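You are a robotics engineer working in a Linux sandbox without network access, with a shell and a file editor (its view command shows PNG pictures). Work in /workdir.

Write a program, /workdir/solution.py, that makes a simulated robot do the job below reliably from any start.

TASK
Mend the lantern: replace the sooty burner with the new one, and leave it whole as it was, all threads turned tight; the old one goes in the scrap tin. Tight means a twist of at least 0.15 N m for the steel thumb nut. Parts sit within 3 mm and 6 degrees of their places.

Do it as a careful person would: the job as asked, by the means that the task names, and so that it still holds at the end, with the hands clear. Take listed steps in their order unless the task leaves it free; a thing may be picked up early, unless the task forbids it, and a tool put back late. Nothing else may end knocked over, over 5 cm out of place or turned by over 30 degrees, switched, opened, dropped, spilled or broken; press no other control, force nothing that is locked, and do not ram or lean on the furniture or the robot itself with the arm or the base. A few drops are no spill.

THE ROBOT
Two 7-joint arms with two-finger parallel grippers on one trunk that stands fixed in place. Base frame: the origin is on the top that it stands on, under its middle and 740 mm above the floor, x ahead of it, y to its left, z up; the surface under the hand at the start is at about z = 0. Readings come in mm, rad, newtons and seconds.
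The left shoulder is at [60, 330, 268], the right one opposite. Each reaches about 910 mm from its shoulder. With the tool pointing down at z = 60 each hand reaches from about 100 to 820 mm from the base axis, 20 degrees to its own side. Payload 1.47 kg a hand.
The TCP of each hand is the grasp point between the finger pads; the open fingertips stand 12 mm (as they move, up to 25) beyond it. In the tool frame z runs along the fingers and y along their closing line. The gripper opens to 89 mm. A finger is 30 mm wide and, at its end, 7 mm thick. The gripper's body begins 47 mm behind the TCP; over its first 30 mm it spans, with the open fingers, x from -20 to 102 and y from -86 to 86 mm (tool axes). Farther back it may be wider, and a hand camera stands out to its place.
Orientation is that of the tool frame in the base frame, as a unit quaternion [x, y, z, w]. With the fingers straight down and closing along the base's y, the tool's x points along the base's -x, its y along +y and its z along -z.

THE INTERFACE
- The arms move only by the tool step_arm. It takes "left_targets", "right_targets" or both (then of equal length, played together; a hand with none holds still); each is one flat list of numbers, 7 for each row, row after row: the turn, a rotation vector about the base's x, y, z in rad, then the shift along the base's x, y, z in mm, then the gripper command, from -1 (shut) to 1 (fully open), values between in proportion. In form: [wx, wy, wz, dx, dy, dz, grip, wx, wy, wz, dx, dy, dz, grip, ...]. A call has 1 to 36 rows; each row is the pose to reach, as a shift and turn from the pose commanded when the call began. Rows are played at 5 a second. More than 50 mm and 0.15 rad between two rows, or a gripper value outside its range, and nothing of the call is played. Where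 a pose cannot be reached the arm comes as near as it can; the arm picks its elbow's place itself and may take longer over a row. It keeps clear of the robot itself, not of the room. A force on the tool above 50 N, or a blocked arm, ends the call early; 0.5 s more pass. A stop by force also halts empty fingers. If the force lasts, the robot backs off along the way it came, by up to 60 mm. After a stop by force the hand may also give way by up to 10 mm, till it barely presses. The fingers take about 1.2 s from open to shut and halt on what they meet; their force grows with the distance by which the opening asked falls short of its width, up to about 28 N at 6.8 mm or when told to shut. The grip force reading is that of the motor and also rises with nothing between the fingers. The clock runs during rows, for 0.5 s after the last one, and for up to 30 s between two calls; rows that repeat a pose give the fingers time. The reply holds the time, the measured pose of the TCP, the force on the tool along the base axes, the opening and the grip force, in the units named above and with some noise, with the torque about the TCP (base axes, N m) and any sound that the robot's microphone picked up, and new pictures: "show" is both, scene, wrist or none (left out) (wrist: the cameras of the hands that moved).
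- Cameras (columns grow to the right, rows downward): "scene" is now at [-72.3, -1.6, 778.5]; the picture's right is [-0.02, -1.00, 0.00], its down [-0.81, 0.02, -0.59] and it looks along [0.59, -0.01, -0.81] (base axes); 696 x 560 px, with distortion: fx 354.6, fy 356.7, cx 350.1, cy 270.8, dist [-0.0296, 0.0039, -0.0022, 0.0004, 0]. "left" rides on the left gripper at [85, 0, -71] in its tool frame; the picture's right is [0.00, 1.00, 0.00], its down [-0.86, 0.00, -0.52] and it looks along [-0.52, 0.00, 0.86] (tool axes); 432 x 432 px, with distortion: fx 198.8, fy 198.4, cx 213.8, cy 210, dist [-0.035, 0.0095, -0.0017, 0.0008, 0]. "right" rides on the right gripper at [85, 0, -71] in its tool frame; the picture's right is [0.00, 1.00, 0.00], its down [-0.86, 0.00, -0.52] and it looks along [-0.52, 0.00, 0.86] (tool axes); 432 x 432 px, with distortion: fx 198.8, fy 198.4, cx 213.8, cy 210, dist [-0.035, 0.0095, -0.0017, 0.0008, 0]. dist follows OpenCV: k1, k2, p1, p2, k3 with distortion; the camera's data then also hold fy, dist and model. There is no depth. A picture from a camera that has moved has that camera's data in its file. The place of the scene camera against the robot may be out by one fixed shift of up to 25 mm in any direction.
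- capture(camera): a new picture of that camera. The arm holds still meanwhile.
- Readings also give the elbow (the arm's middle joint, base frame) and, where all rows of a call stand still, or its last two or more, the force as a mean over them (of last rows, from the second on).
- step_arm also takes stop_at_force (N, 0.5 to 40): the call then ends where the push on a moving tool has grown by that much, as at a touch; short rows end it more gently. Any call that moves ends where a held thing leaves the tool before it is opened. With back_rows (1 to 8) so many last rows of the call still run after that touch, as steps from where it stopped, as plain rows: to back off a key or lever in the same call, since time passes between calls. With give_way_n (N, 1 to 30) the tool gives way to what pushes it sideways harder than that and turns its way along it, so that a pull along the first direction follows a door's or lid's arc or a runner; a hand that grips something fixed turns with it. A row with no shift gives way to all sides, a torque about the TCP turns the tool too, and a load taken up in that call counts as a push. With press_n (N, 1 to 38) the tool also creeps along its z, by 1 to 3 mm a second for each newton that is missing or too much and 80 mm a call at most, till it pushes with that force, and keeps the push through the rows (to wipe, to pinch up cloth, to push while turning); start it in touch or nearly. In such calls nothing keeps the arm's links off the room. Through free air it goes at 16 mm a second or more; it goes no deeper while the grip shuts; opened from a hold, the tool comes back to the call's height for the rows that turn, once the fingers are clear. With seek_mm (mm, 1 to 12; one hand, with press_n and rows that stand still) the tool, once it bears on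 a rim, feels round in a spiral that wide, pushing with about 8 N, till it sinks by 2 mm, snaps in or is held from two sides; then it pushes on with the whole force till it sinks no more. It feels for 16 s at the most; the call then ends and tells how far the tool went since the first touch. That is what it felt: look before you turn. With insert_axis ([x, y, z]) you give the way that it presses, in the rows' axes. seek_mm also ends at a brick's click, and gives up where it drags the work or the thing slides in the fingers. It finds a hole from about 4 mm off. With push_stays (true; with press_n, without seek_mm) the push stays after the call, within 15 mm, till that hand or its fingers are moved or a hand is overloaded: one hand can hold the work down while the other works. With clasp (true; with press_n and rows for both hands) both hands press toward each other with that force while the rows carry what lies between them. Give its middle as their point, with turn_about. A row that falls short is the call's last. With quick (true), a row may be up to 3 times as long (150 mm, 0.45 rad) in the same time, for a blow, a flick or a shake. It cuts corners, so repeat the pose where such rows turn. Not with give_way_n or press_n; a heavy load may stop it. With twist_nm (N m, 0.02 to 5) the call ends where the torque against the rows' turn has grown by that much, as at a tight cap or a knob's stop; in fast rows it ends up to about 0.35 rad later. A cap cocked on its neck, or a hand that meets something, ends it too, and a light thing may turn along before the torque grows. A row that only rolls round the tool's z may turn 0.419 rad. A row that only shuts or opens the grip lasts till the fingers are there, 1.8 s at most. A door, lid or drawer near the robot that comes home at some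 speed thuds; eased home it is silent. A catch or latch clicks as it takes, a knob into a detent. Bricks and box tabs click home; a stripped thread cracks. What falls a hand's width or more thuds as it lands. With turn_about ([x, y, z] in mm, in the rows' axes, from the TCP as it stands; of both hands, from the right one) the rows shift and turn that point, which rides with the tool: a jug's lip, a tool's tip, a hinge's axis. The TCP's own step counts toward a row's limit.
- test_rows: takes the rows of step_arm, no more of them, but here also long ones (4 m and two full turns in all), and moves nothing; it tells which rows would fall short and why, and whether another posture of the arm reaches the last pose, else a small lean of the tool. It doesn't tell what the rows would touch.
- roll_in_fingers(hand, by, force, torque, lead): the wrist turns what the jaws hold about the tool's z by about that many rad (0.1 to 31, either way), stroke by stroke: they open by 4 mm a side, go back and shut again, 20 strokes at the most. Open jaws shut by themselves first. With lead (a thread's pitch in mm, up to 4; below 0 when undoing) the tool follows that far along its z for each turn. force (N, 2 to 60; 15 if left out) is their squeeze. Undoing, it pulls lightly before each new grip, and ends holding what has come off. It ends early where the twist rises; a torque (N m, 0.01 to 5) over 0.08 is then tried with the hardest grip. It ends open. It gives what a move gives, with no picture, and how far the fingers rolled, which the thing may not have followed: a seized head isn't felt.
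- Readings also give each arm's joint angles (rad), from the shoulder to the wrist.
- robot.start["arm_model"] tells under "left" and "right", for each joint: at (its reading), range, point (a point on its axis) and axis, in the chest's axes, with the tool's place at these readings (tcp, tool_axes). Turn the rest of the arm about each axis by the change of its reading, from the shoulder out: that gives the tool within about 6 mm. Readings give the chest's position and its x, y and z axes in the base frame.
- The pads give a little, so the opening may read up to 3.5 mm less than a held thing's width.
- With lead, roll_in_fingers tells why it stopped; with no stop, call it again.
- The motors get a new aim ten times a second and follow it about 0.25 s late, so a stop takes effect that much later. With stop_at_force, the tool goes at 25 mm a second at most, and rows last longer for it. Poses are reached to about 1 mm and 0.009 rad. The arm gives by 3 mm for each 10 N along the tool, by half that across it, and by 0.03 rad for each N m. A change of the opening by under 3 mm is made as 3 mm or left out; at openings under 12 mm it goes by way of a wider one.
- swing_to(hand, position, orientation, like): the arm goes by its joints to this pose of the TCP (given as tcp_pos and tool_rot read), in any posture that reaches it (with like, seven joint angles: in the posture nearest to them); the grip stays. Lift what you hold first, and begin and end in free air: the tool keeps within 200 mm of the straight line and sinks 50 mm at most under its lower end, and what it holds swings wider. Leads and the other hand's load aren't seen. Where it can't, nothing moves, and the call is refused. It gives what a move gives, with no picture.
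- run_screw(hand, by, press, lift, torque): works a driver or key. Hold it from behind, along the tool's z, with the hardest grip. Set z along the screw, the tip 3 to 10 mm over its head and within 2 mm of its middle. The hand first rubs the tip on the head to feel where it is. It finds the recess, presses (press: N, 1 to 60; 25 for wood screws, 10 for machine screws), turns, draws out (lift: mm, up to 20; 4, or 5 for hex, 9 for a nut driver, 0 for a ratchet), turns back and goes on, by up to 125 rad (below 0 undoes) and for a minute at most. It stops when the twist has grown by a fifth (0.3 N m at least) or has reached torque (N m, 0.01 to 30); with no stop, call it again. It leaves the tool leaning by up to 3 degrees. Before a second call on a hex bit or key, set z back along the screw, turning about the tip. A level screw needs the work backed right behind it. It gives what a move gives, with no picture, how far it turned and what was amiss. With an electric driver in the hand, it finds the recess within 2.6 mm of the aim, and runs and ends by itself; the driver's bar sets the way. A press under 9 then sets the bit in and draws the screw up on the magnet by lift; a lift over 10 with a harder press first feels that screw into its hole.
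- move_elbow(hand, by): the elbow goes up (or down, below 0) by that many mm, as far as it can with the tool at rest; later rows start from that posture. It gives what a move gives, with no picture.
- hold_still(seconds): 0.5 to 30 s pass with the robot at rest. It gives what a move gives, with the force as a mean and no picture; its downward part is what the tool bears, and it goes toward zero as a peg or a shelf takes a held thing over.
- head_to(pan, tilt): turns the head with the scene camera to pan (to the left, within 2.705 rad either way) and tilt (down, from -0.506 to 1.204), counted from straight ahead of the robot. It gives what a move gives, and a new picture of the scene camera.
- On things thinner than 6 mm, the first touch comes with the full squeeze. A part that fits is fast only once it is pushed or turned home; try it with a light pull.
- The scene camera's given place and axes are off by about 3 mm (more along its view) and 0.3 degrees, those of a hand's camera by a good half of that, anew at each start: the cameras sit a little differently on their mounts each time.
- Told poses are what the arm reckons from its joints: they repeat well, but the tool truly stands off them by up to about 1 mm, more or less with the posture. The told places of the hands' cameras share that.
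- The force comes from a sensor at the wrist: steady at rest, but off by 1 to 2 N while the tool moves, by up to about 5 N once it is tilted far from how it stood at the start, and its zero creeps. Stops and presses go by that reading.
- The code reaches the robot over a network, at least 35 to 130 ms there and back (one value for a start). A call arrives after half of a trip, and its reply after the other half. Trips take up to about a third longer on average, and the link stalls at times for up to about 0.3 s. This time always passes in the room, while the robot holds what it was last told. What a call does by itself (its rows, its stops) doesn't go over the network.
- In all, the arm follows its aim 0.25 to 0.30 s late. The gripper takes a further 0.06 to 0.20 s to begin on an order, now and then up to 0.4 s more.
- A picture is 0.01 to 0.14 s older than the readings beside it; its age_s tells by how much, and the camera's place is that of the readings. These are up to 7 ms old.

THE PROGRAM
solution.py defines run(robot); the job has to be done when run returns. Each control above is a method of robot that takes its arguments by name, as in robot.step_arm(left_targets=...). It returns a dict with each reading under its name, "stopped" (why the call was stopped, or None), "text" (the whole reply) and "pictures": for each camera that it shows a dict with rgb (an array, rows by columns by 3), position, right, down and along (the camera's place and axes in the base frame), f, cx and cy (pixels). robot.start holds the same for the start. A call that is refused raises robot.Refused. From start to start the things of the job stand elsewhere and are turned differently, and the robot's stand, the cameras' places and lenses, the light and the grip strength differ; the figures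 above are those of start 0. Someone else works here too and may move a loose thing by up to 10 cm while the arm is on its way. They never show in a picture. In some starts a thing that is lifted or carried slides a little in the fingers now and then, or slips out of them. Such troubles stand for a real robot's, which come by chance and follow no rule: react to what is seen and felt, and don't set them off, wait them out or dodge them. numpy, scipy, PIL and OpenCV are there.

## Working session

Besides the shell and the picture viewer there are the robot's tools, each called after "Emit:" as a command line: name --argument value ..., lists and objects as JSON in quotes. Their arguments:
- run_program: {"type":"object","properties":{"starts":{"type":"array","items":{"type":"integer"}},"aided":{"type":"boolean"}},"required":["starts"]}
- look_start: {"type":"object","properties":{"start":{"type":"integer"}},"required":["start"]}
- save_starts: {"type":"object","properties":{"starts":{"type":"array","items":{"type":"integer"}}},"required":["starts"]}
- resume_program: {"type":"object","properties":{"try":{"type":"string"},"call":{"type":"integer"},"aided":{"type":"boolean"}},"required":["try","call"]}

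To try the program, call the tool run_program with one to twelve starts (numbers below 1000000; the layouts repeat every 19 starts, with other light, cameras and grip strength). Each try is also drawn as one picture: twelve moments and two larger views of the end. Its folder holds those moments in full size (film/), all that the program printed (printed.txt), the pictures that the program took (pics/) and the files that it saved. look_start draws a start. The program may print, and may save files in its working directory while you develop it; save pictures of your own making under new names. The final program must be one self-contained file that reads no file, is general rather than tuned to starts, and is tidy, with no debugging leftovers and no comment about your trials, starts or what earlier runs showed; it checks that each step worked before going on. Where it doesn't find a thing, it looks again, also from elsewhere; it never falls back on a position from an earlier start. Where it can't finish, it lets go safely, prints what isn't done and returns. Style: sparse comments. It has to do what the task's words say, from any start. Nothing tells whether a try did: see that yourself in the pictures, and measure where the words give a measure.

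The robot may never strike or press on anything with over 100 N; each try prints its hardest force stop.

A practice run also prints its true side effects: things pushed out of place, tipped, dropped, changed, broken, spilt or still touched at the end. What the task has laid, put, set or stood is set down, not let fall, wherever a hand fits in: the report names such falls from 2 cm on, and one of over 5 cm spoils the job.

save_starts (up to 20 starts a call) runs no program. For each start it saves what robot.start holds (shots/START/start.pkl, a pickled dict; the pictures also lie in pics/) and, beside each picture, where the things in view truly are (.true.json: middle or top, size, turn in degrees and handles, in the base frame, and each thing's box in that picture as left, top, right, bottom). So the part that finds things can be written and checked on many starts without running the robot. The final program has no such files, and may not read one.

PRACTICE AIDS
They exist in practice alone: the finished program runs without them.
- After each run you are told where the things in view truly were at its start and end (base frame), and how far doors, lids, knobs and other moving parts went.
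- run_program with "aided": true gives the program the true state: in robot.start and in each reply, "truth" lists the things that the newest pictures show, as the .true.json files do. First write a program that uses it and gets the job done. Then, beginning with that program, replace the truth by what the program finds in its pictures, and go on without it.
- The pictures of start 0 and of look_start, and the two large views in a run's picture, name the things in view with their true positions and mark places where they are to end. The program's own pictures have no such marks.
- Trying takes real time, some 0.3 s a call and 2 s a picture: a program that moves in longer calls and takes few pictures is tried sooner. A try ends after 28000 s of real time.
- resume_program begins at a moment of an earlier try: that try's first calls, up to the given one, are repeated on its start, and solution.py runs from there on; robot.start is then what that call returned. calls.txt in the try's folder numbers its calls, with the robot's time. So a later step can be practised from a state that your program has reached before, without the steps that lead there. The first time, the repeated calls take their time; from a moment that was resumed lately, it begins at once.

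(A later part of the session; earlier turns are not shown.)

```bash
cd /workdir; cat src/10_shapes.py src/15_arms.py src/20_sight.py
```

```text
"""Mend the lantern: take it apart, swap the burner, build it up again and tighten the nuts.

Lengths are in mm and angles in rad. A pose is a 4x4 matrix in the base frame.
"""
from copy import copy
from dataclasses import dataclass, replace
from functools import partial
from itertools import islice, product

import cv2
import numpy as np
from scipy.ndimage import gaussian_filter1d, maximum_filter
from scipy.sparse.csgraph import dijkstra
from scipy.spatial import ConvexHull
from scipy.spatial.distance import cdist
from scipy.spatial.transform import Rotation

DEG = np.pi / 180
UP = np.array([0.0, 0.0, 1.0])
HANDS = ("left", "right")


class Trouble(Exception):
    """A step did not work."""


# ---------------------------------------------------------------- poses

def norm(v):
    return np.linalg.norm(v, axis=-1)


def wrap(angle):
    return (angle + np.pi) % (2 * np.pi) - np.pi


def pose(shift=(0, 0, 0), turn=(0, 0, 0)):
    T = np.eye(4)
    T[:3, :3] = cv2.Rodrigues(np.array(turn, float))[0]
    T[:3, 3] = shift
    return T


def standing(x, y, z=0.0, yaw=0.0):
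    return pose((x, y, z), (0, 0, yaw))


def downward(x, y, z, yaw=0.0, lean=0.0):
    """Tool pose with the fingers down and the camera toward yaw; lean tips the fingers that way."""
    return standing(x, y, z, yaw) @ pose(turn=(np.pi, 0, 0)) @ pose(turn=(0, lean, 0))


def raised(T, dz):
    return pose((0, 0, dz)) @ T


def spun(T, angle):
    """T turned about the upright through its own origin."""
    return pose(T[:3, 3], (0, 0, angle)) @ pose(-T[:3, 3]) @ T


def backed(tool, distance):
    return tool @ pose((0, 0, -distance))


def yaw_of(T):
    return np.arctan2(T[1, 0], T[0, 0])


def tilt_of(T):
    return np.arccos(np.clip(T[2, 2], -1, 1))


def turn_between(A, B):
    return Rotation.from_matrix(B[:3, :3] @ A[:3, :3].T).as_rotvec()


def between(A, B, share):
    T = pose(turn=share * turn_between(A, B)) @ A
    T[:3, 3] = A[:3, 3] + share * (B[:3, 3] - A[:3, 3])
    return T


def gap(A, B):
    return norm(A[:3, 3] - B[:3, 3])


def apply(T, points):
    return np.asarray(points, float) @ T[:3, :3].T + T[:3, 3]


def circle(n):
    angles = np.arange(n) * 2 * np.pi / n
    return np.stack([np.cos(angles), np.sin(angles)], -1)


inverse = np.linalg.inv


# ---------------------------------------------------------------- shapes of the parts

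class Solid:
    """A convex piece. `look` says how its outline shows; one that `hides` covers what is behind."""

    def __init__(self, look, points, hides=True, weight=1.0):
        self.look, self.points, self.weight = look, np.asarray(points, float), weight
        self.planes = np.unique(ConvexHull(self.points).equations.round(5), axis=0) if hides else None

    def moved(self, T):
        return Solid(self.look, apply(T, self.points), self.planes is not None, self.weight)

    def looking(self, look):
        return Solid(look, self.points, self.planes is not None, self.weight)


def turned(look, *profile, **options):
    sides = 48 if max(r for r, _ in profile) > 15 else 20
    points = [(*(r * c), z) for r, z in profile for c in circle(sides)]
    return Solid(look, points, **{"hides": len(profile) > 1, **options})


def block(look, xs, ys, zs, **options):
    return Solid(look, list(product(xs, ys, zs)), **options)


def placed(solids, T):
    return [solid.moved(T) for solid in solids]


POST = 52.0
THREAD = 5.8                # from where a nut rides on the top of its thread down to its seat
WIDE, SHUT = 89.0, 0.0
ON_EDGE = (np.pi / 2, 0, 0)
BASE = [
    turned("blue", (66, 0), (66, 3.7), (63, 24), (59.2, 29.2), (17, 35)),
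    turned("brass", (8.5, 28), (8.5, 41.3)).moved(pose((0, -45, 0))),
    *[piece.moved(pose((x, 0, 0))) for x in (POST, -POST) for piece in (
        turned("blue", (5.3, 26), (5.3, 151)),
        turned("edge", (2.85, 151), (2.85, 167), weight=2.0))],
]
COLLAR = [turned("brass", (17.4, 33), (17.4, 45.3)), turned("hole", (13.4, 45.3))]
HOOD = [
    turned("blue", (29.8, 0), (30.4, 12), (19, 18)),
    turned("blue", (19, 12), (19, 36.5)),
    turned("blue", (25.9, 36.5), (25.9, 37.3), (8, 45)),
    block("blue", (-61.7, 61.7), (-8, 8), (7, 12), weight=1.5),
    turned(None, (10, -2), (12, 0), (10, 2)).moved(pose((0, 0, 56), ON_EDGE)),
]
HOLES = [turned("edge", (3.6, 12), weight=2.0).moved(pose((x, 0, 0))) for x in (POST, -POST)]
NUT = [
    turned("edge", (11.7, 3.6), (12.1, 14.9), weight=0.4),
    turned("edge", (12, 15)),
    turned("edge", (11.4, 3.6)),
    turned("edge", (6.2, 0.2), (6.2, 4), weight=3.0),
    *[turned("hole", (3.2, z), weight=4.0) for z in (0, 15)],
]
BURNER = [
    turned("brass", (11, 0), (11, 9)),
    turned("brass", (28.3, 9.6), (29.3, 21.2), hides=False),
    turned(None, (28, 9.6), (28, 13)),
    turned("edge", (13.9, 14), (13.9, 31), (8, 39), weight=0.3),
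    block("pale", (-5.8, 5.8), (-1.3, 1.3), (39, 42)),
    turned("brass", (5.9, 38.3), (5.9, 41.3), weight=2.5).moved(pose((0, 0, 11.8), ON_EDGE)),
]
SOOTY = [Solid(solid.look and "dark", solid.points, weight=solid.weight) for solid in BURNER]
GLOBE = [
    turned("glass", (25, 0), (31, 12), (35, 25), (38, 38), (36.5, 52), (32, 66), weight=0.4),
    turned("line", (23.6, 100.5), weight=2.0),
]
TIN_RIM = [(sx * 49 + 11 * x, sy * 39 + 11 * y) for sx in (-1, 1) for sy in (-1, 1) for x, y in circle(12)]
TIN = [Solid("edge", [(x, y, 28) for x, y in TIN_RIM], hides=False)]
OPEN_FINGERS = [piece for side in (-1, 1) for piece in (
    block("dark", (-14.1, 14), (side * 44.4, side * 47.4), (-25, 9.9)),
    block("dark", (-14, 14.6), (side * 46.4, side * 52.4), (-28, 10.45)),
    block("dark", (-9, 9), (side * 49.4, side * 57.5), (-35, -1.3)),
    block(None, (-20, 20), (side * 41.4, side * 95), (-80, -20)))]


def fingertip(opening):
    """How far the fingers reach beyond the TCP."""
    return np.interp(opening, (0, 24, 50, 70, 89), (25, 25, 22.7, 18.5, 12))


def fingers(opening):
    """The gripper as its own camera sees it, in the tool frame."""
    tip, inner = fingertip(opening) + 1.5, opening / 2 - 1.2
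    solids = [block(None, (-30, 31), (-60, 60), (-90, -45))]
    for side in (-1, 1):
        solids += [block(None, (-17, 17), (side * inner, side * (inner + 10)), (tip - 46, tip)),
                   block(None, (-12, 12), (side * inner, side * (inner + 17)), (tip - 46, tip - 8)),
                   block(None, (-19, 19), (side * (inner + 3), side * (inner + 50)), (tip - 90, tip - 34))]
    return solids


# ---------------------------------------------------------------- model of the arms

# The left arm is the mirror image of the right one.
MIRROR = {"right": np.eye(4), "left": np.diag([1.0, -1, 1, 1])}
FOOT = {"right": np.array([60.0, -330]), "left": np.array([60.0, 330])}
OTHER = {"left": "right", "right": "left"}
CHAIN = [pose(shift, (twist * DEG, 0, 0)) for shift, twist in (
    ((0, 0, 268), 0), ((0, 0, 0), -90), ((0, -293, 0), 90), ((52.5, 0, 0), 90),
    ((77.5, -342.5, 0), 90), ((0, 0, 0), 90), ((76, 97, 0), -90))]
SENSE = np.array([1, 1, 1, -1, 1, 1, 1])
LOWEST = np.array([-2.95, -1.9, -2.95, 0.65, -2.95, -1.55, -2.95])
HIGHEST = np.array([2.95, 1.95, 2.95, 3.1, 2.95, 3.0, 2.95])


def balls(*capsules):
    """Rows of x, y, z, radius that fill the given (end, end, radius) capsules."""
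    return np.array([(*point, r) for a, b, r in capsules
                     for point in np.linspace(a, b, 1 + int(np.ceil(norm(np.subtract(a, b)) / r)))])


def apart(own, others):
    """The room between each of the own balls and the nearest of the others."""
    distances = cdist(own.reshape(-1, 4)[:, :3], others[:, :3]) - others[:, 3]
    return distances.min(1, initial=1e3).reshape(own.shape[:-1]) - own[..., 3]


NO_BALLS = np.zeros((0, 4))
LINK_BALLS = [
    balls(((0, 0, 40), (0, 0, 225), 48), ((0, 0, 0), (0, 0, 0), 65), ((-60, 0, 25), (-80, 0, 25), 25)),
    balls(((0, 0, 0), (0, 0, 0), 54)),
    balls(((0, 0, 65), (0, -110, 72), 51), ((0, -125, 35), (0, -130, 0), 48), ((0, -175, 0), (0, -220, 0), 47)),
    balls(((20, 0, -40), (52, 0, 0), 52)),
    balls(((0, 0, 45), (60, -60, 50), 47), ((70, -85, 20), (77, -200, 0), 43)),
    balls(((0, 15, -105), (0, 30, -70), 40), ((0, 35, -35), (0, 40, 0), 37)),
    balls(((0, 0, 0), (76, 0, 0), 43), ((76, 40, 0), (76, 80, 0), 42)),
    balls(((0, -20, -80), (0, -10, -145), 36), ((0, 20, -80), (0, 10, -145), 36), ((55, 0, -120), (95, 0, -82), 20),
          ((-42, -12, -102), (-42, 12, -102), 24)),
]
BALL_LINK = np.concatenate([[k] * len(rows) for k, rows in enumerate(LINK_BALLS)])
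TRUNK = balls(((0, 0, 15), (0, 0, 15), 60), ((-85, 0, 90), (48, 0, 90), 34), ((0, 0, 110), (-160, 0, 800), 27),
              ((-140, 0, 850), (-140, 0, 850), 125))


def finger_balls(opening):
    tip, half = fingertip(opening), opening / 2
    return balls(*[capsule for side in (-1, 1) for capsule in (
        ((-8, side * (half + 2), tip - 6), (8, side * (half + 2), tip - 6), 8),
        ((-6, side * (half + 6), tip - 22), (6, side * (half + 6), tip - 22), 12),
        ((0, side * (half + 12), tip - 42), (0, side * (half / 2 + 40), -42), 19))])


def links(joints):
    """Frames of the right arm's foot and links for rows of joint angles; the last is the tool's."""
    angles = np.atleast_2d(joints) * SENSE + (0, 0, 0, np.pi, 0, 0, 0)
    spins = np.tile(np.eye(4), (*angles.shape, 1, 1))
    spins[..., 0, 0] = spins[..., 1, 1] = np.cos(angles)
    spins[..., 1, 0], spins[..., 0, 1] = np.sin(angles), -np.sin(angles)
    spins[:, 6, 2, 3] = 150
    frames = [np.tile(standing(*FOOT["right"]), (len(angles), 1, 1))]
    for k, step in enumerate(CHAIN):
        frames.append(frames[-1] @ step @ spins[:, k])
    return np.stack(frames, 1)


def tool_at(side, joints):
    return MIRROR[side] @ links(joints)[0, -1] @ MIRROR[side]


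def body(side, joints, ends=finger_balls(WIDE)):
    """Balls that fill the arm, for rows of joint angles; `ends` are those of its fingers and load."""
    rows = np.vstack([*LINK_BALLS, ends @ MIRROR[side]])
    frames = links(joints)[:, np.append(BALL_LINK, np.full(len(ends), 7))]
    centres = (frames[..., :3, :3] @ rows[:, :3, None])[..., 0] + frames[..., :3, 3]
    return np.concatenate([centres, np.tile(rows[:, 3:], (len(frames), 1, 1))], -1) @ MIRROR[side]


def postures(side, tools, swivel=0.0):
    """Elbow-up joint angles for each tool pose, with the third joint at swivel, and which are valid."""
    goals = MIRROR[side] @ np.reshape(tools, (-1, 4, 4)) @ MIRROR[side]
    flange = goals[:, :3, 3] - 247 * goals[:, :3, 2] - (*FOOT["right"], 268)
    heading = np.arctan2(flange[:, 1], flange[:, 0])
    outward = np.c_[np.cos(heading), np.sin(heading), 0 * heading]
    pitch = np.arctan2((goals[:, :3, 2] * outward).sum(1), -goals[:, 2, 2])
    out, up = norm(flange[:, :2]) - 76 * np.cos(pitch), flange[:, 2] - 76 * np.sin(pitch)
    upper, lower = np.hypot(293, 52.5), np.hypot(342.5, 77.5)
    span = np.clip(np.hypot(out, up), 60, upper + lower - 1)
    q = np.zeros((len(goals), 7))
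    q[:, 0] = heading
    q[:, 1] = (np.arctan2(out, up) - np.arccos((upper ** 2 + span ** 2 - lower ** 2) / (2 * upper * span))
               - np.arctan2(52.5, 293))
    q[:, 3] = (np.arccos((span ** 2 - upper ** 2 - lower ** 2) / (2 * upper * lower))
               + np.arctan2(52.5, 293) + np.arctan2(77.5, 342.5))
    q[:, 5] = np.pi - q[:, 3] - q[:, 1] - pitch
    unrolled = links(q)[:, -1]
    q[:, 6] = np.arctan2(*[(goals[:, :3, 0] * unrolled[:, :3, k]).sum(1) for k in (1, 0)])
    q[:, 2] = swivel
    q[:, 0] -= swivel
    free = [0, 1, 3, 4, 5, 6]
    for _ in range(12):
        frames = links(q)
        tool, axes = frames[:, -1], frames[:, 1:, :3, 2][:, free]
        miss = np.c_[(goals[:, :3, 3] - tool[:, :3, 3]) / 300,
                     0.5 * np.cross(tool[:, :3, :3], goals[:, :3, :3], axis=1).sum(2)]
        if abs(miss).max() < 1e-4:
            break
        rates = np.concatenate([np.cross(axes, tool[:, None, :3, 3] - frames[:, 1:, :3, 3][:, free]) / 300, axes], -1)
        step = np.linalg.solve(rates @ rates.transpose(0, 2, 1) + 1e-4 * np.eye(6), rates @ miss[..., None])[..., 0]
        q[:, free] += SENSE[free] * step / np.maximum(1, 2 * abs(step).max(1, keepdims=True))
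    q[:, [0, 4, 6]] = wrap(q[:, [0, 4, 6]])
    return q, (norm(miss) < 1e-3) & (q > LOWEST).all(1) & (q < HIGHEST).all(1)


# ---------------------------------------------------------------- fitting shapes to pictures

class Mount:
    """How a camera truly sits against its told place: a shift and a turn in its own axes."""

    def __init__(self, shift, turn):
        self.error = np.zeros(6)
        self.certainty = np.diag([shift ** -2.0] * 3 + [turn ** -2.0] * 3)


class View:
    """A picture with its camera. `screens` are (solids, pose) pairs that may hide other things."""

    def __init__(self, picture, mount, screens=()):
        self.rgb = np.asarray(picture["rgb"], np.float32)
        self.tones = np.log(self.rgb + 40) @ TONES
        self.told = np.eye(4)
        self.told[:3] = np.array([picture[key] for key in ("right", "down", "along", "position")]).T
        self.focal = np.array([picture["f"], picture.get("fy", picture["f"])])
        self.centre = np.array([picture["cx"], picture["cy"]])
        self.dist = picture.get("dist", (0, 0, 0, 0, 0))
        self.mount, self.screens = mount, list(screens)
        self.open = np.ones(self.rgb.shape[:2], np.float32)

    @property
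    def camera(self):
        return self.told @ pose(self.mount.error[:3], self.mount.error[3:])

    def pixels(self, local):
        depth = np.maximum(local[..., 2], 1e-3)
        x, y = np.clip(local[..., 0] / depth, -3, 3), np.clip(local[..., 1] / depth, -3, 3)
        k1, k2, p1, p2, k3 = self.dist
        r2 = np.minimum(x * x + y * y, 3)
        k = 1 + r2 * (k1 + r2 * (k2 + r2 * k3))
        bent = np.stack([x * k + 2 * p1 * x * y + p2 * (r2 + 2 * x * x),
                         y * k + p1 * (r2 + 2 * y * y) + 2 * p2 * x * y], -1)
        return bent * self.focal + self.centre

    def project(self, points):
        return self.pixels(apply(inverse(self.camera), points))

    def paint(self, mask, points):
        local = apply(inverse(self.camera), points)
        local = local[local[:, 2] > 0.25 * norm(local)]
        if len(local) > 2:
            cv2.fillConvexPoly(mask, cv2.convexHull(self.pixels(local).round().astype(np.int32)), 0)

    def blank(self, robot_balls):
        """Leave out the parts of the picture that show the robot."""
        for ball in robot_balls:
            self.paint(self.open, ball[:3] + (1.2 * ball[3] + 4) * SPHERE)

    def behind(self, screens):
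        view = copy(self)
        view.screens = self.screens + screens
        return view

    @property
    def clear(self):
        mask = self.open.copy()
        for solids, T in self.screens:
            for solid in solids:
                self.paint(mask, apply(T, solid.points))
        return mask


SPHERE = np.array([(*(np.cos(rise) * c), np.sin(rise)) for rise in np.arange(-75, 76, 25) * DEG for c in circle(14)])
# From red, green and blue to brightness, warmth and greenness.
TONES = np.array([[1 / 3, 1, -1], [1 / 3, 0, 2], [1 / 3, -1, -1]], np.float32)


def sample(image, pixels):
    flat = pixels.reshape(-1, 2).astype(np.float32)
    grid = np.resize(flat, (len(flat) // 1024 + 1, 1024, 2))
    values = cv2.remap(image, grid, None, cv2.INTER_LINEAR)
    return values.reshape(-1, *image.shape[2:])[:len(flat)].reshape(pixels.shape[:-1] + image.shape[2:])


def hidden(solids, eye, points):
    """Which points lie behind one of the solids, seen from eye."""
    covered = np.zeros(len(points), bool)
    for solid in solids:
        if solid.planes is None:
            continue
        rate = (points - eye) @ solid.planes[:, :3].T + 1e-9
        cross = -(solid.planes[:, :3] @ eye + solid.planes[:, 3] + 0.25) / rate
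        enter = np.where(rate < 0, cross, 0).max(1)
        leave = np.where(rate > 0, cross, 1).min(1)
        covered |= np.maximum(enter, 0) < np.minimum(leave, 1)
    return covered


class Outline:
    """Points on the visible outlines of a shape, in its own frame, with their normals in the picture."""

    def __init__(self, shape, T, view, spacing=2.5):
        to_camera = inverse(view.camera) @ T
        rows, looks = [np.zeros((0, 6))], []
        for solid in shape:
            local = apply(to_camera, solid.points)
            if solid.look is None or local[:, 2].min() < 5:
                continue
            order = cv2.convexHull((1e3 * local[:, :2] / local[:, 2:]).astype(np.float32), returnPoints=False)[:, 0]
            order = np.append(order, order[0])
            corners = solid.points[order]
            run = np.append(0, np.cumsum(norm(np.diff(view.pixels(local[order]), axis=0)) + 1e-6))
            stops = np.arange(spacing / 2, run[-1], spacing)
            side = np.searchsorted(run, stops) - 1
            along = corners[side + 1] - corners[side]
            points = corners[side] + along * ((stops - run[side]) / np.diff(run)[side])[:, None]
            way = view.pixels(apply(to_camera, points + 0.01 * along)) - view.pixels(apply(to_camera, points))
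            way /= norm(way)[:, None] + 1e-12
            rows.append(np.c_[points, way[:, 1], -way[:, 0], np.full(len(points), solid.weight)])
            looks += [solid.look] * len(points)
        rows = np.vstack(rows)
        eye, world = view.camera[:3, 3], apply(T, rows[:, :3])
        own_eye, looks = apply(inverse(T), eye), np.array(looks, str)
        beyond = np.where(looks == "dark", 3.0, 1.0)[:, None]
        keep = ~hidden(shape, own_eye, own_eye + beyond * (rows[:, :3] - own_eye))
        self.whole = rows[keep, 5].sum()
        for solids, S in view.screens:
            keep &= ~hidden(solids, apply(inverse(S), eye), apply(inverse(S), world))
        pixels = view.project(world)
        for reach in (-3, 3):
            keep &= sample(view.open, pixels + reach * rows[:, 3:5]) > 0.99
        self.view, self.looks = view, looks[keep]
        self.points, self.normals, self.weights = rows[keep, :3], rows[keep, 3:5], rows[keep, 5]

    def strength(self, step, bend):
        """How well changes of tone across the outline (step: outward slope) suit each point's look."""
        light, warm, green = np.moveaxis(step, -1, 0)
        anything = np.sqrt(light ** 2 + warm ** 2 + green ** 2)
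        kinds = {"blue": np.maximum(warm, 0) + 0.25 * abs(light),
                 "pale": 1.5 * np.maximum(warm, 0),
                 "glass": 4 * np.maximum(warm, 0),
                 "brass": 0.6 * np.maximum(-warm - green, 0) + 0.5 * abs(light),
                 "hole": np.maximum(light, 0),
                 "dark": np.maximum(light, 0),
                 "line": 4 * np.maximum(-bend[..., 0], 0)}
        for look, value in kinds.items():
            anything = np.where(self.looks == look, value, anything)
        return anything

    def match(self, poses, blur):
        """Mean edge strength under the outline for each of many poses."""
        tones = cv2.GaussianBlur(self.view.tones, (0, 0), blur)
        to_camera = inverse(self.view.camera) @ poses
        pixels = self.view.pixels(self.points @ to_camera[:, :3, :3].transpose(0, 2, 1) + to_camera[:, None, :3, 3])
        reach = self.normals * (0.6 + blur)
        inner, middle, outer = (sample(tones, pixels + k * reach) for k in (-1, 0, 1))
        strength = self.strength(outer - inner, outer + inner - 2 * middle)
        return strength / (strength + 0.15) @ self.weights

    def offsets(self, T, reach):
        """How far the nearest clear edge lies from each point, in pixels, and how clear it is."""
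        steps = np.arange(-reach - 2, reach + 2.1, 0.5)
        pixels = self.view.project(apply(T, self.points)) + steps[:, None, None] * self.normals
        along = self.normals[:, ::-1] * (1, -1)
        colours = sum(sample(self.view.rgb, pixels + k * along) for k in (-1, 0, 1)) / 3 + 40
        tones = (colours / colours.mean(0) - 1) @ TONES
        strength = self.strength(2 * gaussian_filter1d(tones, 1.4, 0, 1, mode="nearest"),
                                 4 * gaussian_filter1d(tones, 1.9, 0, 2, mode="nearest"))
        peaks = strength[1:-1] * ((strength[1:-1] >= strength[2:]) & (strength[1:-1] > strength[:-2]))
        best = np.argmax(np.sqrt(peaks) * np.exp(-0.7 * (steps[1:-1, None] / reach) ** 2), 0)
        index = np.arange(len(best))
        before, top, after = (strength[best + k, index] for k in (0, 1, 2))
        fine = np.clip(0.25 * (after - before) / (2 * top - before - after + 1e-9), -0.25, 0.25)
        top = peaks[best, index]
        return steps[best + 1] + fine, top ** 2 / (top ** 2 + 0.04 ** 2)


def search(shape, T, views, span, step, yaws=(0.0,)):
    """The best of the poses on a level grid about T."""
    shifts = np.arange(-span, span + step / 2, step)
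    best, best_score = T, -1.0
    for yaw in yaws:
        middle = spun(T, yaw)
        poses = np.repeat(middle[None], len(shifts) ** 2, 0)
        poses[:, :2, 3] += list(product(shifts, shifts))
        score, weight = np.zeros(len(poses)), 5.0
        for view in views:
            blur = max(0.5, 0.45 * step * view.focal[0] / gap(view.camera, T))
            outline = Outline(shape, middle, view, 2.5 + blur)
            if len(outline.points):
                score += outline.match(poses, blur)
                weight += outline.weights.sum()
        if score.max() / weight > best_score:
            best, best_score = poses[score.argmax()], score.max() / weight
    return best, best_score


def refine(shape, T, views, freedom=(50, 50, 0, 0, 0, 1), reaches=(4, 3, 2, 1.5, 1.5), calibrate=False):
    """Draw the outline onto the pictures' edges. Returns the pose and the share of it that is met.

    freedom: how far the pose may be off, as shifts along and turns about its own axes.
    calibrate: the views are of one camera, whose mount is fitted too.
    """
    mount = views[0].mount
    prior = np.zeros((13, 13))
    prior[:6, :6] = np.diag((np.array(freedom, float) + 1e-6) ** -2)
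    prior[6:12, 6:12] = mount.certainty if calibrate else 1e12 * np.eye(6)
    prior[12, 12] = 0.3 ** -2
    total, quality = np.zeros(13), 0.0
    for reach in reaches:
        normal, pull, met, seen, whole = prior.copy(), -prior @ total, 0.0, 0.0, 0.0
        for view in views:
            outline = Outline(shape, T, view)
            whole += outline.whole
            if len(outline.points) < 4:
                continue
            offset, clear = outline.offsets(T, reach)
            offset -= total[12]
            to_camera = inverse(view.camera) @ T
            local = apply(to_camera, outline.points)
            slope = ((view.pixels(local[:, None] + 0.01 * np.eye(3)) - view.pixels(local)[:, None])
                     * outline.normals[:, None]).sum(-1) / 0.01
            own = slope @ to_camera[:3, :3]
            rows = np.c_[own, np.cross(outline.points, own), -slope, -np.cross(local, slope), np.ones(len(own))]
            weight = outline.weights * clear / (1 + (offset / (0.4 * reach)) ** 2) / 1.5 ** 2
            normal += rows.T @ (rows * weight[:, None])
            pull += rows.T @ (weight * offset)
            met += outline.weights @ (clear * (abs(offset) < 1.2))
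            seen += outline.weights.sum()
        change = np.linalg.solve(normal, pull)
        total += change
        T = T @ pose(change[:3], change[3:6])
        if calibrate:
            mount.error = mount.error + change[6:12]
        quality = met / max(seen, 0.35 * whole, 1e-6)
    if calibrate:
        mount.certainty = inverse(inverse(normal)[6:12, 6:12])
    return T, quality
```

```bash
cd /workdir; cat src/30_room.py src/40_things.py src/50_hands.py
```

```text
# ---------------------------------------------------------------- the table seen from above

CELL = 5.0
GRID = np.stack(np.meshgrid(np.arange(-600, 1150, CELL), np.arange(-1100, 1100, CELL), indexing="ij"), -1)


def on_grid(layer, points):
    cells = np.clip((np.asarray(points)[..., :2] - GRID[0, 0]) / CELL, 0, np.array(GRID.shape[:2]) - 1)
    return sample(layer, cells[..., ::-1])


class Plan:
    """Views laid onto a level plane, with their tones counted from those of the wood near a point."""

    def __init__(self, views, height=0.0, near=(150, 0)):
        points = np.dstack([GRID, np.full(GRID.shape[:2], height)])
        tones, seen = [], []
        for view in views:
            local = apply(inverse(view.camera), points)
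            pixels = view.pixels(local)
            tones.append(sample(np.log(cv2.GaussianBlur(view.rgb, (0, 0), 0.8) + 8) @ TONES, pixels))
            seen.append((sample(view.clear, pixels) > 0.99) & (local[..., 2] > 0.5 * norm(local))
                        & (norm(local) < 2.2 * view.camera[2, 3]))
        self.tones, self.seen = np.array(tones), np.array(seen)
        for mount in {view.mount for view in views}:
            own = [view.mount is mount for view in views]
            wood = self.tones[own][self.seen[own] & (norm(GRID - near) < 300)]
            self.tones[own] -= np.median(wood, 0) if len(wood) else 0
            self.seen[own] &= len(wood) > 800

    def share(self, colour):
        """For each cell, the share of the views seeing it in which it has that colour."""
        light, warm, green = np.moveaxis(self.tones, -1, 0)
        has = {"wood": (warm > -0.16) & (light > -1.1),
               "blue": (warm < -0.7) & (light < 0.25),
               "brass": green > 0.2,
               "grey": (warm < -0.22) & (warm > -0.8) & (light > -1.0),
               "glass": (warm < -0.11) & (warm > -0.5) & (light > -0.5),
               "soot": (light < -0.7) & (warm < 0) & (warm > -0.7)}[colour]
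        return self.mean(has)

    def mean(self, layers):
        return ((layers * self.seen).sum(0) / np.maximum(self.seen.sum(0), 1)).astype(np.float32)

    def patches(self, colour, radius, where):
        """The likeliest middles of a patch of that colour and size with wood around it."""
        offsets = np.arange(-radius - 35, radius + 36, CELL)
        distance = np.hypot(*np.meshgrid(offsets, offsets))
        known = self.seen.any(0).astype(np.float32)

        def around(layer, kernel):
            kernel = (kernel / kernel.sum()).astype(np.float32)
            return cv2.filter2D(layer, -1, kernel) / np.maximum(cv2.filter2D(known, -1, kernel), 0.6)

        inside = self.share(colour)
        score = around(inside, distance < radius) * where
        score *= around(self.share("wood") * (1 - inside), abs(distance - radius - 22) < 12) ** 2
        peaks = (score == maximum_filter(score, int(2 * radius / CELL))) & (score > 0.04)
        order = np.argsort(-score[peaks])[:4]
        return list(zip(GRID[peaks][order], score[peaks][order]))


class Room:
    """The table's edges, which of them may be walls, and what stands on it besides the job's things."""

    CLUTTER_HEIGHT = 280

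    def __init__(self, views, robot_balls):
        plan = Plan(views)
        self.edges = self.find_edges(plan)
        # An edge that a shoulder's sweep, the head or an arm overhangs cannot be a wall.
        overhangs = np.vstack([*[(*foot, 0, 125) for foot in FOOT.values()], (-160, 0, 0, 45),
                               robot_balls - (0, 0, 0, 35)])
        self.walls = self.edges[(self.inside(overhangs, self.edges) > overhangs[:, 3:]).all(0)]
        self.margin = self.inside(GRID, self.edges).min(-1).astype(np.float32)
        warm = plan.mean(plan.tones[..., 1])
        clutter = (warm < -0.22) & (plan.share("wood") < 0.3) & (self.margin > 25)
        labels = cv2.connectedComponents(cv2.medianBlur(clutter.astype(np.uint8), 5))[1]
        cores = cv2.blur((clutter & (warm < -0.33)).astype(np.float32), (11, 11)) > 0.85
        bulky = np.isin(labels, labels[cores]) & (labels > 0)
        self.free = CELL * cv2.distanceTransform((~bulky).astype(np.uint8), cv2.DIST_L2, 5).clip(0, 200)

    @staticmethod
    def inside(points, edges):
        return edges[:, 2] - points[..., :2] @ edges[:, :2].T

    @staticmethod
    def find_edges(plan):
        """Four rows of outward normal and distance: the nearest long lines at which the wood ends."""
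        known = cv2.erode(plan.seen.any(0).astype(np.uint8), np.ones((7, 7))) > 0
        light, warm = (cv2.GaussianBlur(plan.mean(plan.tones[..., k]), (0, 0), 1.2) for k in (0, 1))
        known &= cv2.dilate(warm, np.ones((5, 5))) > -0.12
        points = GRID[known]
        light_slope, warm_slope = (np.stack(np.gradient(layer), -1)[known] for layer in (light, warm))

        def votes(angle, among=slice(None)):
            normal = np.array([np.cos(angle), np.sin(angle)])
            drop = np.clip((0.25 * abs(light_slope @ normal) - warm_slope @ normal - 0.012) / 0.02, 0, 1)
            bins = np.clip((points @ normal / CELL + 0.5).astype(int), 0, 299)[among]
            share = np.bincount(bins, drop[among], 300) / (maximum_filter(np.bincount(bins, minlength=300), 5) + 20)
            share[:int((max(foot @ normal for foot in [*FOOT.values(), np.zeros(2)]) + 30) / CELL)] = 0
            return gaussian_filter1d(share, 0.8)

        angle = max(np.arange(0, 90, 1.0) * DEG, key=lambda a: sum(votes(a + k * np.pi / 2).max() for k in range(4)))
        angles = angle + np.arange(4) * np.pi / 2
        edges = np.c_[np.cos(angles), np.sin(angles), [CELL * votes(a).argmax() for a in angles]]
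        for k in (0, 1, 2, 3) * 2:
            share = votes(angles[k], (Room.inside(points, edges[[k - 1, k - 3]]) > 0).all(1))
            peaks = np.flatnonzero((share == maximum_filter(share, 9)) & (share > max(0.7 * share.max(), 0.42)))
            edges[k, 2] = CELL * peaks[0] if len(peaks) else 1100
        return edges


# ---------------------------------------------------------------- the things of the job

LEANS = np.array([-40, -30, -20, 0, 20, 30, 40, 50, 60]) * DEG


@dataclass
class Hold:
    grips: list                 # tool poses in the thing's frame
    width: float                # between the pads
    opening: float              # of the fingers on their way to it
    doubt: float = 4.0          # by how much the width may differ


def low_tool(point, yaw, lean, opening):
    """The tool pose whose fingers pass a point as far as the table lets them, and how far that is."""
    overlap = min((point[2] - 1.5 - 15 * abs(np.sin(lean))) / np.cos(lean), 12)
    return backed(downward(*point, yaw, lean), fingertip(opening) - overlap), overlap


@dataclass(eq=False)
class Thing:
    name: str
    shape: list
    bulk: np.ndarray            # balls that enclose it
    colour: str
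    radius: float
    hold: Hold = None
    waist: tuple = ()           # the height at which it is taken when it lies awkwardly, and its width there
    rests: tuple = ()           # the tilts and spins, in degrees, at which it can lie on the table
    seat: np.ndarray = None     # its pose on the lantern's base
    depth: float = 0.0          # how far it sinks into its seat
    play: float = 0.0           # how far off it may be and still go in
    yaws: tuple = (0, 90)       # angles in degrees from the line of the posts at which the hand fits there
    round: bool = False
    seated: bool = False
    fast: bool = False          # it is known to be home in its seat, and tight if it is a nut
    lost: bool = False          # it has to be looked for near its place
    toppled: bool = False       # it is not known to be upright
    place: np.ndarray = None

    def balls_at(self, T):
        return np.c_[apply(T, self.bulk[:, :3]), self.bulk[:, 3]]

    def wrapped(self, margin):
        """A screen that covers the thing with a margin."""
        points = self.bulk[:, None, :3] + (self.bulk[:, None, 3:] + margin) * SPHERE[::3]
        return [Solid(None, points.reshape(-1, 3), hides=False)], self.place

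    def grounded(self, T):
        """The pose raised or lowered until the thing touches the table."""
        return raised(T, -min(apply(T, solid.points)[:, 2].min() for solid in self.shape))

    def drop(self):
        self.seated, self.fast, self.lost, self.toppled = False, False, True, True

    def waist_hold(self):
        """Level pinches across the waist as the thing lies. A nut is stubby enough for any side."""
        (height, width), axis = self.waist, self.place[:3, 2]
        stubby, grips = self.shape is NUT, []
        for turn, lean in product(np.arange(0, 360, 30 if stubby or axis[2] > 0.94 else 180) * DEG, LEANS):
            tool, overlap = low_tool(apply(self.place, height * UP), np.arctan2(axis[1], axis[0]) + turn, lean, width)
            grip = inverse(self.place) @ tool
            if overlap > -2.5 and (self.round or abs(grip[1, 1]) < 0.75):
                grips.append(grip)
        return Hold(grips, width, width + 12, 12 if stubby else 5)


def from_above(height, step):
    return [downward(0, 0, height, angle * DEG) for angle in range(0, 360, step)]


def lantern_base():
    bulk = balls(*[((*(38 * c), 16), (*(38 * c), 16), 29) for c in circle(12)],
                 *[((x, 0, 45), (x, 0, 160), 12) for x in (POST, -POST)])
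    by_the_cap = [backed(downward(0, 0, 180, yaw * DEG, lean * DEG), 14)
                  for yaw in range(15, 360, 30) for lean in (0, 13, -13, 24, -24)]
    return Thing("lantern", BASE, bulk, "blue", 66, Hold(by_the_cap, 51.5, 61))


def thumb_nut(name, x):
    return Thing(name, NUT, balls(((0, 0, 8), (0, 0, 8), 14)), "grey", 12, Hold(from_above(30, 45), 22.5, 32),
                 waist=(9.3, 22.5), rests=((0, 0), (90, 0), (180, 0)),
                 seat=standing(x, 0, 156), depth=5.2, play=0.8, round=True)


def hood():
    bulk = balls(((0, 0, 18), (0, 0, 26), 33), ((0, 0, 56), (0, 0, 56), 13), ((-54, 0, 10), (54, 0, 10), 12))
    return Thing("hood", HOOD + HOLES, bulk, "blue", 32, Hold(from_above(72, 180), 4.2, 20, 2.5),
                 waist=(36.5, 51.5), rests=((0, 0), (100, 0), (100, 22), (100, -22)),
                 seat=standing(0, 0, 144), depth=16.7, play=1.1)


def globe():
    bulk = balls(((0, 0, 45), (0, 0, 28), 39), ((0, 0, 82), (0, 0, 82), 31))
    return Thing("globe", GLOBE, bulk, "glass", 38, Hold(from_above(106, 30), 50.2, 64),
                 waist=(92, 50), rests=((0, 0), (102, 0)),
                 seat=standing(0, 0, 50), depth=6.7, play=1.8, yaws=(0, 40), round=True)


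def burner(name, shape, colour):
    bulk = balls(((0, 0, 16), (0, 0, 16), 31), ((0, -36, 12), (0, -36, 12), 9))
    return Thing(name, shape, bulk, colour, 29, Hold(from_above(49, 18), 27.7, 38),
                 waist=(15, 57), rests=((0, 0), (139, 33), (139, -33), (149, 0)),
                 seat=standing(0, 0, 36), depth=9.7, play=0.9, yaws=(26, 44.5))


def scrap_tin():
    return Thing("scrap tin", TIN, balls(*[((-38, y, 10), (38, y, 10), 31) for y in (-28, 28)]), "grey", 52)


class Table:
    """Where each thing is thought to be."""

    def __init__(self):
        self.lantern, self.hood, self.globe, self.tin = lantern_base(), hood(), globe(), scrap_tin()
        self.nuts = [thumb_nut("first thumb nut", POST), thumb_nut("second thumb nut", -POST)]
        self.old, self.new = burner("sooty burner", SOOTY, "soot"), burner("new burner", BURNER, "brass")
        self.parts = [*self.nuts, self.hood, self.globe, self.old, self.new]
        for part in self.parts:
            part.seated = part.fast = part is not self.new
        self.room = None
        self.home = None        # where the lantern stood when it was first touched

    @property
    def things(self):
        return [thing for thing in (self.lantern, self.tin, *self.parts) if thing.place is not None]

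    @property
    def seated(self):
        return [part for part in self.parts if part.seated]

    @property
    def assembly(self):
        return [self.lantern, *self.seated]

    def set_lantern(self, place):
        before, self.lantern.place = self.lantern.place, place
        for part in self.seated:
            part.place = place @ (part.seat if before is None else inverse(before) @ part.place)


# ---------------------------------------------------------------- driving an arm

CAMERA = pose((85.1, 0, -70.3), (-0.426, -0.426, 1.529))


class Arm:
    """`aim` is the pose last commanded; `load` is the thing held, by `hold`, with the tool at `grip`."""

    def __init__(self, robot, side):
        self.robot, self.side, self.reply = robot, side, robot.start
        self.mount, self.calibrated = Mount(1.5, 0.003), False
        self.bias = np.zeros(3)
        self.load = self.hold = self.grip = None
        self.opening = WIDE
        view = View(robot.start["pictures"][side], self.mount)
        self.bias = (view.told @ inverse(CAMERA) - self.tool)[:3, 3]
        self.aim = self.tool

    def reading(self, name):
        return np.array(self.reply[f"{self.side}_{name}"], float)

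    @property
    def joints(self):
        return self.reading("joint angles")

    @property
    def width(self):
        return float(self.reading("gripper_width"))

    @property
    def strain(self):
        """The upward force on the tool, and the twist about the upright."""
        return np.array([self.reading("contact_force")[2], self.reading("torque")[2]])

    @property
    def tool(self):
        return pose(self.reading("tcp_pos") + self.bias, Rotation.from_quat(self.reading("tool_rot")).as_rotvec())

    @property
    def ends(self):
        load = self.load.balls_at(inverse(self.grip)) if self.load else NO_BALLS
        return np.vstack([finger_balls(self.width), load])

    @property
    def balls(self):
        return body(self.side, self.joints, self.ends)[0]

    def call(self, control, aim, **arguments):
        self.reply = control(**arguments)
        stopped = self.reply["stopped"] or ""
        self.aim = self.tool if stopped else aim
        if self.load:
            self.load.place = self.tool @ inverse(self.grip)
            if self.width < 0.4 * self.hold.width or "left the tool" in stopped:
                thing, self.load = self.load, None
                thing.drop()
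                raise Trouble(f"the {thing.name} slipped out of the fingers")
        return stopped

    def play(self, steps, **stop):
        """Go through (pose, opening) rows. Returns False where the asked stop ended them."""
        for first in range(0, len(steps), 36):
            rows = [float(value) for T, opening in steps[first:first + 36]
                    for value in (*turn_between(self.aim, T), *(T - self.aim)[:3, 3], 2 * opening / WIDE - 1)]
            goal, self.opening = steps[first:first + 36][-1]
            stopped = self.call(self.robot.step_arm, goal, **{f"{self.side}_targets": rows}, **stop)
            if stopped and not stop:
                raise Trouble(stopped)
            if stopped:
                return False
            if gap(self.tool, goal) > 8:
                raise Trouble(f"the {self.side} arm fell short")
        return True

    def line(self, goal, step=20.0, turn=0.12):
        count = int(np.ceil(max(gap(self.aim, goal) / step, norm(turn_between(self.aim, goal)) / turn, 1)))
        return [between(self.aim, goal, (k + 1) / count) for k in range(count)]

    def glide(self, goal, step=20.0, turn=0.12, rest=0, **stop):
        return self.play([(T, self.opening) for T in self.line(goal, step, turn) + [goal] * rest], **stop)

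    def ease(self, goal, step=5.0):
        """Move slowly where nothing ought to be touched."""
        if not self.glide(goal, step, stop_at_force=4):
            raise Trouble(f"the {self.side} hand met something")

    def set_opening(self, opening):
        if opening != self.opening:
            self.play([(self.aim, opening)])

    def swing(self, joints):
        """Returns False where the robot refuses."""
        goal = tool_at(self.side, joints)
        try:
            stopped = self.call(self.robot.swing_to, goal, hand=self.side, like=joints.tolist(),
                                position=goal[:3, 3].tolist(),
                                orientation=Rotation.from_matrix(goal[:3, :3]).as_quat().tolist())
        except self.robot.Refused:
            return False
        if stopped:
            raise Trouble(stopped)
        return True

    def rest(self):
        self.call(self.robot.hold_still, self.aim, seconds=0.8)
        return self.strain
```

```bash
cd /workdir; cat src/55_eyes.py
```

```text
# ---------------------------------------------------------------- looking

class Eyes:
    PANS = (2.2, 1.1, 0.0, -1.1, -2.2)

    def __init__(self, robot, arms, table):
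        self.robot, self.arms, self.table = robot, arms, table
        self.head, self.head_shift = Mount(5, 0.005), np.zeros(3)

    def head_views(self, pans=PANS):
        views = [View(self.robot.head_to(pan=pan, tilt=0.95)["pictures"]["scene"], self.head) for pan in pans]
        for view in views:
            view.told[:3, 3] += self.head_shift
            view.blank(np.vstack([TRUNK[:-3], *[arm.balls for arm in self.arms.values()]]))
        return views

    def hand_view(self, arm, reply=None):
        view = View((reply or self.robot.capture(camera=arm.side))["pictures"][arm.side], arm.mount)
        view.screens = [(fingers(arm.width), view.told @ inverse(CAMERA))]
        view.blank(np.vstack([TRUNK, arm.balls[:sum(BALL_LINK < 6)], self.arms[OTHER[arm.side]].balls]))
        return view

    def start_view(self, arm):
        """The first picture of a hand's camera, whose mount is fitted to the fingers in it."""
        bare = View(self.robot.start["pictures"][arm.side], arm.mount)
        if refine(OPEN_FINGERS, bare.told @ inverse(CAMERA), [bare], [0] * 6, (7, 5, 3, 2, 1.5, 1.5), True)[1] < 0.6:
            arm.mount = Mount(1.5, 0.003)
        return self.hand_view(arm, self.robot.start)

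    def calibrate_hand(self, views):
        """Fit the turn of a hand's camera to views of the lantern from several sides."""
        lantern = self.table.lantern
        shape, views = self.shape_of(lantern, firm=True), self.among(lantern, views)
        self.settle(lantern, refine(shape, lantern.place, views, calibrate=True)[0])

    def calibrate_head(self, views):
        """Shift the head's views so that they show the lantern where a hand's camera found it."""
        lantern, rows, misses = self.table.lantern, [0.4 * np.eye(3)], [np.zeros(3)]
        shape = self.shape_of(lantern)
        for view in views:
            outline = Outline(shape, lantern.place, view)
            if outline.weights.sum() > 0.7 * outline.whole + 5:
                ray = (lantern.place - view.camera)[:3, 3]
                rows.append(np.c_[np.eye(2), -ray[:2] / ray[2]])
                misses.append((lantern.place - search(shape, lantern.place, [view], 44, 2)[0])[:2, 3])
        shift = np.linalg.lstsq(np.vstack(rows), np.concatenate(misses), rcond=None)[0]
        self.head_shift += shift
        for view in views:
            view.told[:3, 3] += shift

    def shape_of(self, thing, firm=False):
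        """The lantern comes with its parts. These have play, so in its firm shape they only hide it."""
        if thing is not self.table.lantern:
            return thing.shape
        bare = not (self.table.old.seated or self.table.new.seated)
        return BASE + COLLAR * bare + [solid.looking(None) if firm or part.shape is GLOBE else solid
                                       for part in self.table.seated
                                       for solid in placed(part.shape, inverse(thing.place) @ part.place)]

    def others(self, thing):
        own = self.table.assembly if thing is self.table.lantern else [thing]
        return [other for other in self.table.things if other not in own and not other.lost]

    def among(self, thing, views):
        screens = [(other.shape, other.place) for other in self.others(thing)]
        return [view.behind(screens) for view in views]

    @staticmethod
    def is_good(thing, quality):
        return quality > (0.35 if thing.shape is GLOBE else 0.42 if thing.toppled else 0.5)

    def settle(self, thing, place):
        thing.lost, thing.toppled = False, tilt_of(place) > 15 * DEG
        if thing is self.table.lantern:
            self.table.set_lantern(place)
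        # The hood looks the same from both sides: of its two poses, the one nearer to the last is taken.
        if thing is self.table.hood and place[:3, 0] @ thing.place[:3, 0] < 0:
            place = place @ standing(0, 0, 0, np.pi)
        thing.place = place

    def fit(self, thing, place, views):
        shift, turn = (1, 0.02) if thing.seated else (50, 0.04)
        level = pose(place[:3, 3])
        shape = placed(self.shape_of(thing, firm=True), inverse(level) @ place)
        found, quality = refine(shape, level, views, (shift, shift, 0, 0, 0, turn * (thing.toppled or not thing.round)))
        return found @ inverse(level) @ place, quality

    def confirm(self, thing, views):
        """Fit the thing close to where it is thought to be; if it isn't there, it counts as lost."""
        place, views = thing.place, self.among(thing, views)
        if not thing.seated:
            plain = not thing.round and not any(arm.load for arm in self.arms.values())
            yaws = np.arange(-15, 16, 3) * DEG if plain else (0,)
            place = search(self.shape_of(thing), place, views, 7.5, 1.5, yaws)[0]
        place, quality = self.fit(thing, place, views)
        if self.is_good(thing, quality):
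            self.settle(thing, place)
        elif not thing.seated:
            thing.lost = True
            self.find(thing, views, thing.place[:2, 3])
            raise Trouble(f"the {thing.name} is not where it was")

    def patches(self, thing, views, near, span):
        """Likely points for the thing, by its colour, outside what other things cover."""
        screens = [other.wrapped(5) for other in self.others(thing)]
        plan = Plan([view.behind(screens) for view in views], np.clip(thing.bulk[:, 2].mean(), 8, 20), near)
        where = norm(GRID - near) < span
        if self.table.room:
            where &= (self.table.room.margin > 0) & (self.table.room.free > 0)
        return [point for point, _ in plan.patches(thing.colour, thing.radius, where)]

    def find(self, thing, views, near):
        """Look for the thing standing anywhere around a point."""
        if thing.toppled:
            return False
        shape, fits = self.shape_of(thing), []
        points, views = self.patches(thing, views, near, 260), self.among(thing, views)
        for point in points:
            place = search(shape, standing(*point, 0, yaw_of(thing.place)), views, 30, 2)[0]
            if not thing.round:
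                place = search(shape, place, views, 9, 3, np.arange(0, 360, 6) * DEG)[0]
                place = search(shape, place, views, 3, 1.5, np.arange(-6, 7, 2) * DEG)[0]
            fits.append(self.fit(thing, place, views))
        place, quality = max(fits, key=lambda fit: fit[1], default=(None, 0))
        if self.is_good(thing, quality):
            self.settle(thing, self.facing(place, views) if thing is self.table.lantern else place)
        return not thing.lost

    def find_fallen(self, thing, views):
        """Tell from close views which way up the thing lies: the way whose outline explains the most edges."""
        views, step, fits = self.among(thing, views), thing.radius / 12 + 0.5, []
        for tilt, spin in thing.rests:
            rest = pose(turn=(tilt * DEG, 0, 0)) @ standing(0, 0, 0, spin * DEG) @ pose(-thing.bulk[0, :3])
            rest, plain = thing.grounded(rest), thing.round and tilt % 180 == 0
            shape, rocking = placed(thing.shape, rest), 0.04 * bool(tilt)
            for yaws in [(0,)] if plain else np.arange(0, 360, 7.5).reshape(4, -1) * DEG:
                place = search(shape, standing(*thing.place[:2, 3]), views, 8 * step, step, yaws)[0]
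                place, quality = refine(shape, place, views, (9, 9, 10 * rocking, rocking, rocking, 0 if plain else 0.2))
                seen = sum(Outline(shape, place, view).weights.sum() for view in views)
                fits.append(((quality - 0.3) * seen, quality, place @ rest))
        _, quality, place = max(fits, key=lambda fit: fit[0])
        if self.is_good(thing, quality):
            self.settle(thing, place)
        return not thing.lost

    def find_seated(self, thing, views):
        """Look whether a dropped part has fallen into its seat, or onto the rim of it."""
        seat = raised(self.table.lantern.place @ thing.seat, THREAD * (thing.shape is NUT))
        views, yaws = self.among(thing, views), (0,) if thing.round else np.arange(0, 360, 4) * DEG
        places = [search(thing.shape, raised(seat, rise), views, span, 1.5, yaws)[0]
                  for rise, span in ((0, 1.5), (thing.depth, thing.radius / 5))]
        place, quality = max((self.fit(thing, place, views) for place in places), key=lambda fit: fit[1])
        thing.seated = self.is_good(thing, 0.8 * quality)
        if thing.seated:
            self.settle(thing, place)
        return thing.seated

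    def facing(self, place, views):
        """Of the lantern's two poses half a turn apart, the one with the brass filler cap where it is seen."""
        shape, tally = self.shape_of(self.table.lantern), 0.0
        tops = np.array([(x, side * y, 42.5) for side in (-1, 1) for x in (-3, 3) for y in (42, 48)])
        for view in views:
            pixels = view.project(apply(place, tops))
            shown = sample(view.clear, pixels) * ~hidden(shape, apply(inverse(place), view.camera[:3, 3]), tops)
            tally -= (shown * sample(view.tones, pixels)[:, 1]) @ np.sign(tops[:, 1])
        return place if tally > 0 else spun(place, np.pi)

    def check_grip(self, arm, view):
        """See how the load sits in the fingers, in which it may have slid."""
        thing, pinch = arm.load, arm.tool @ pose((0, 0, 19))
        held = inverse(pinch) @ thing.place
        shape, spin = placed(thing.shape, held), 0 if thing.round else 0.08
        found, quality = refine(shape, pinch, [view], (1.5, 0.5, 0, 0, 0, spin), (5, 4, 3, 2, 1.5))
        slid, slid_quality = refine(shape, pinch, [view], (0.5, 0.5, 4, 0, 0.05, spin), (8, 6, 4, 3, 2, 1.5))
        if (pinch - slid)[2, 3] > 1.5 and slid_quality > quality - 0.02 or slid_quality > quality + 0.1:
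            found, quality = slid, slid_quality
        if self.is_good(thing, quality):
            thing.place = found @ held
            arm.grip = inverse(thing.place) @ arm.tool
```

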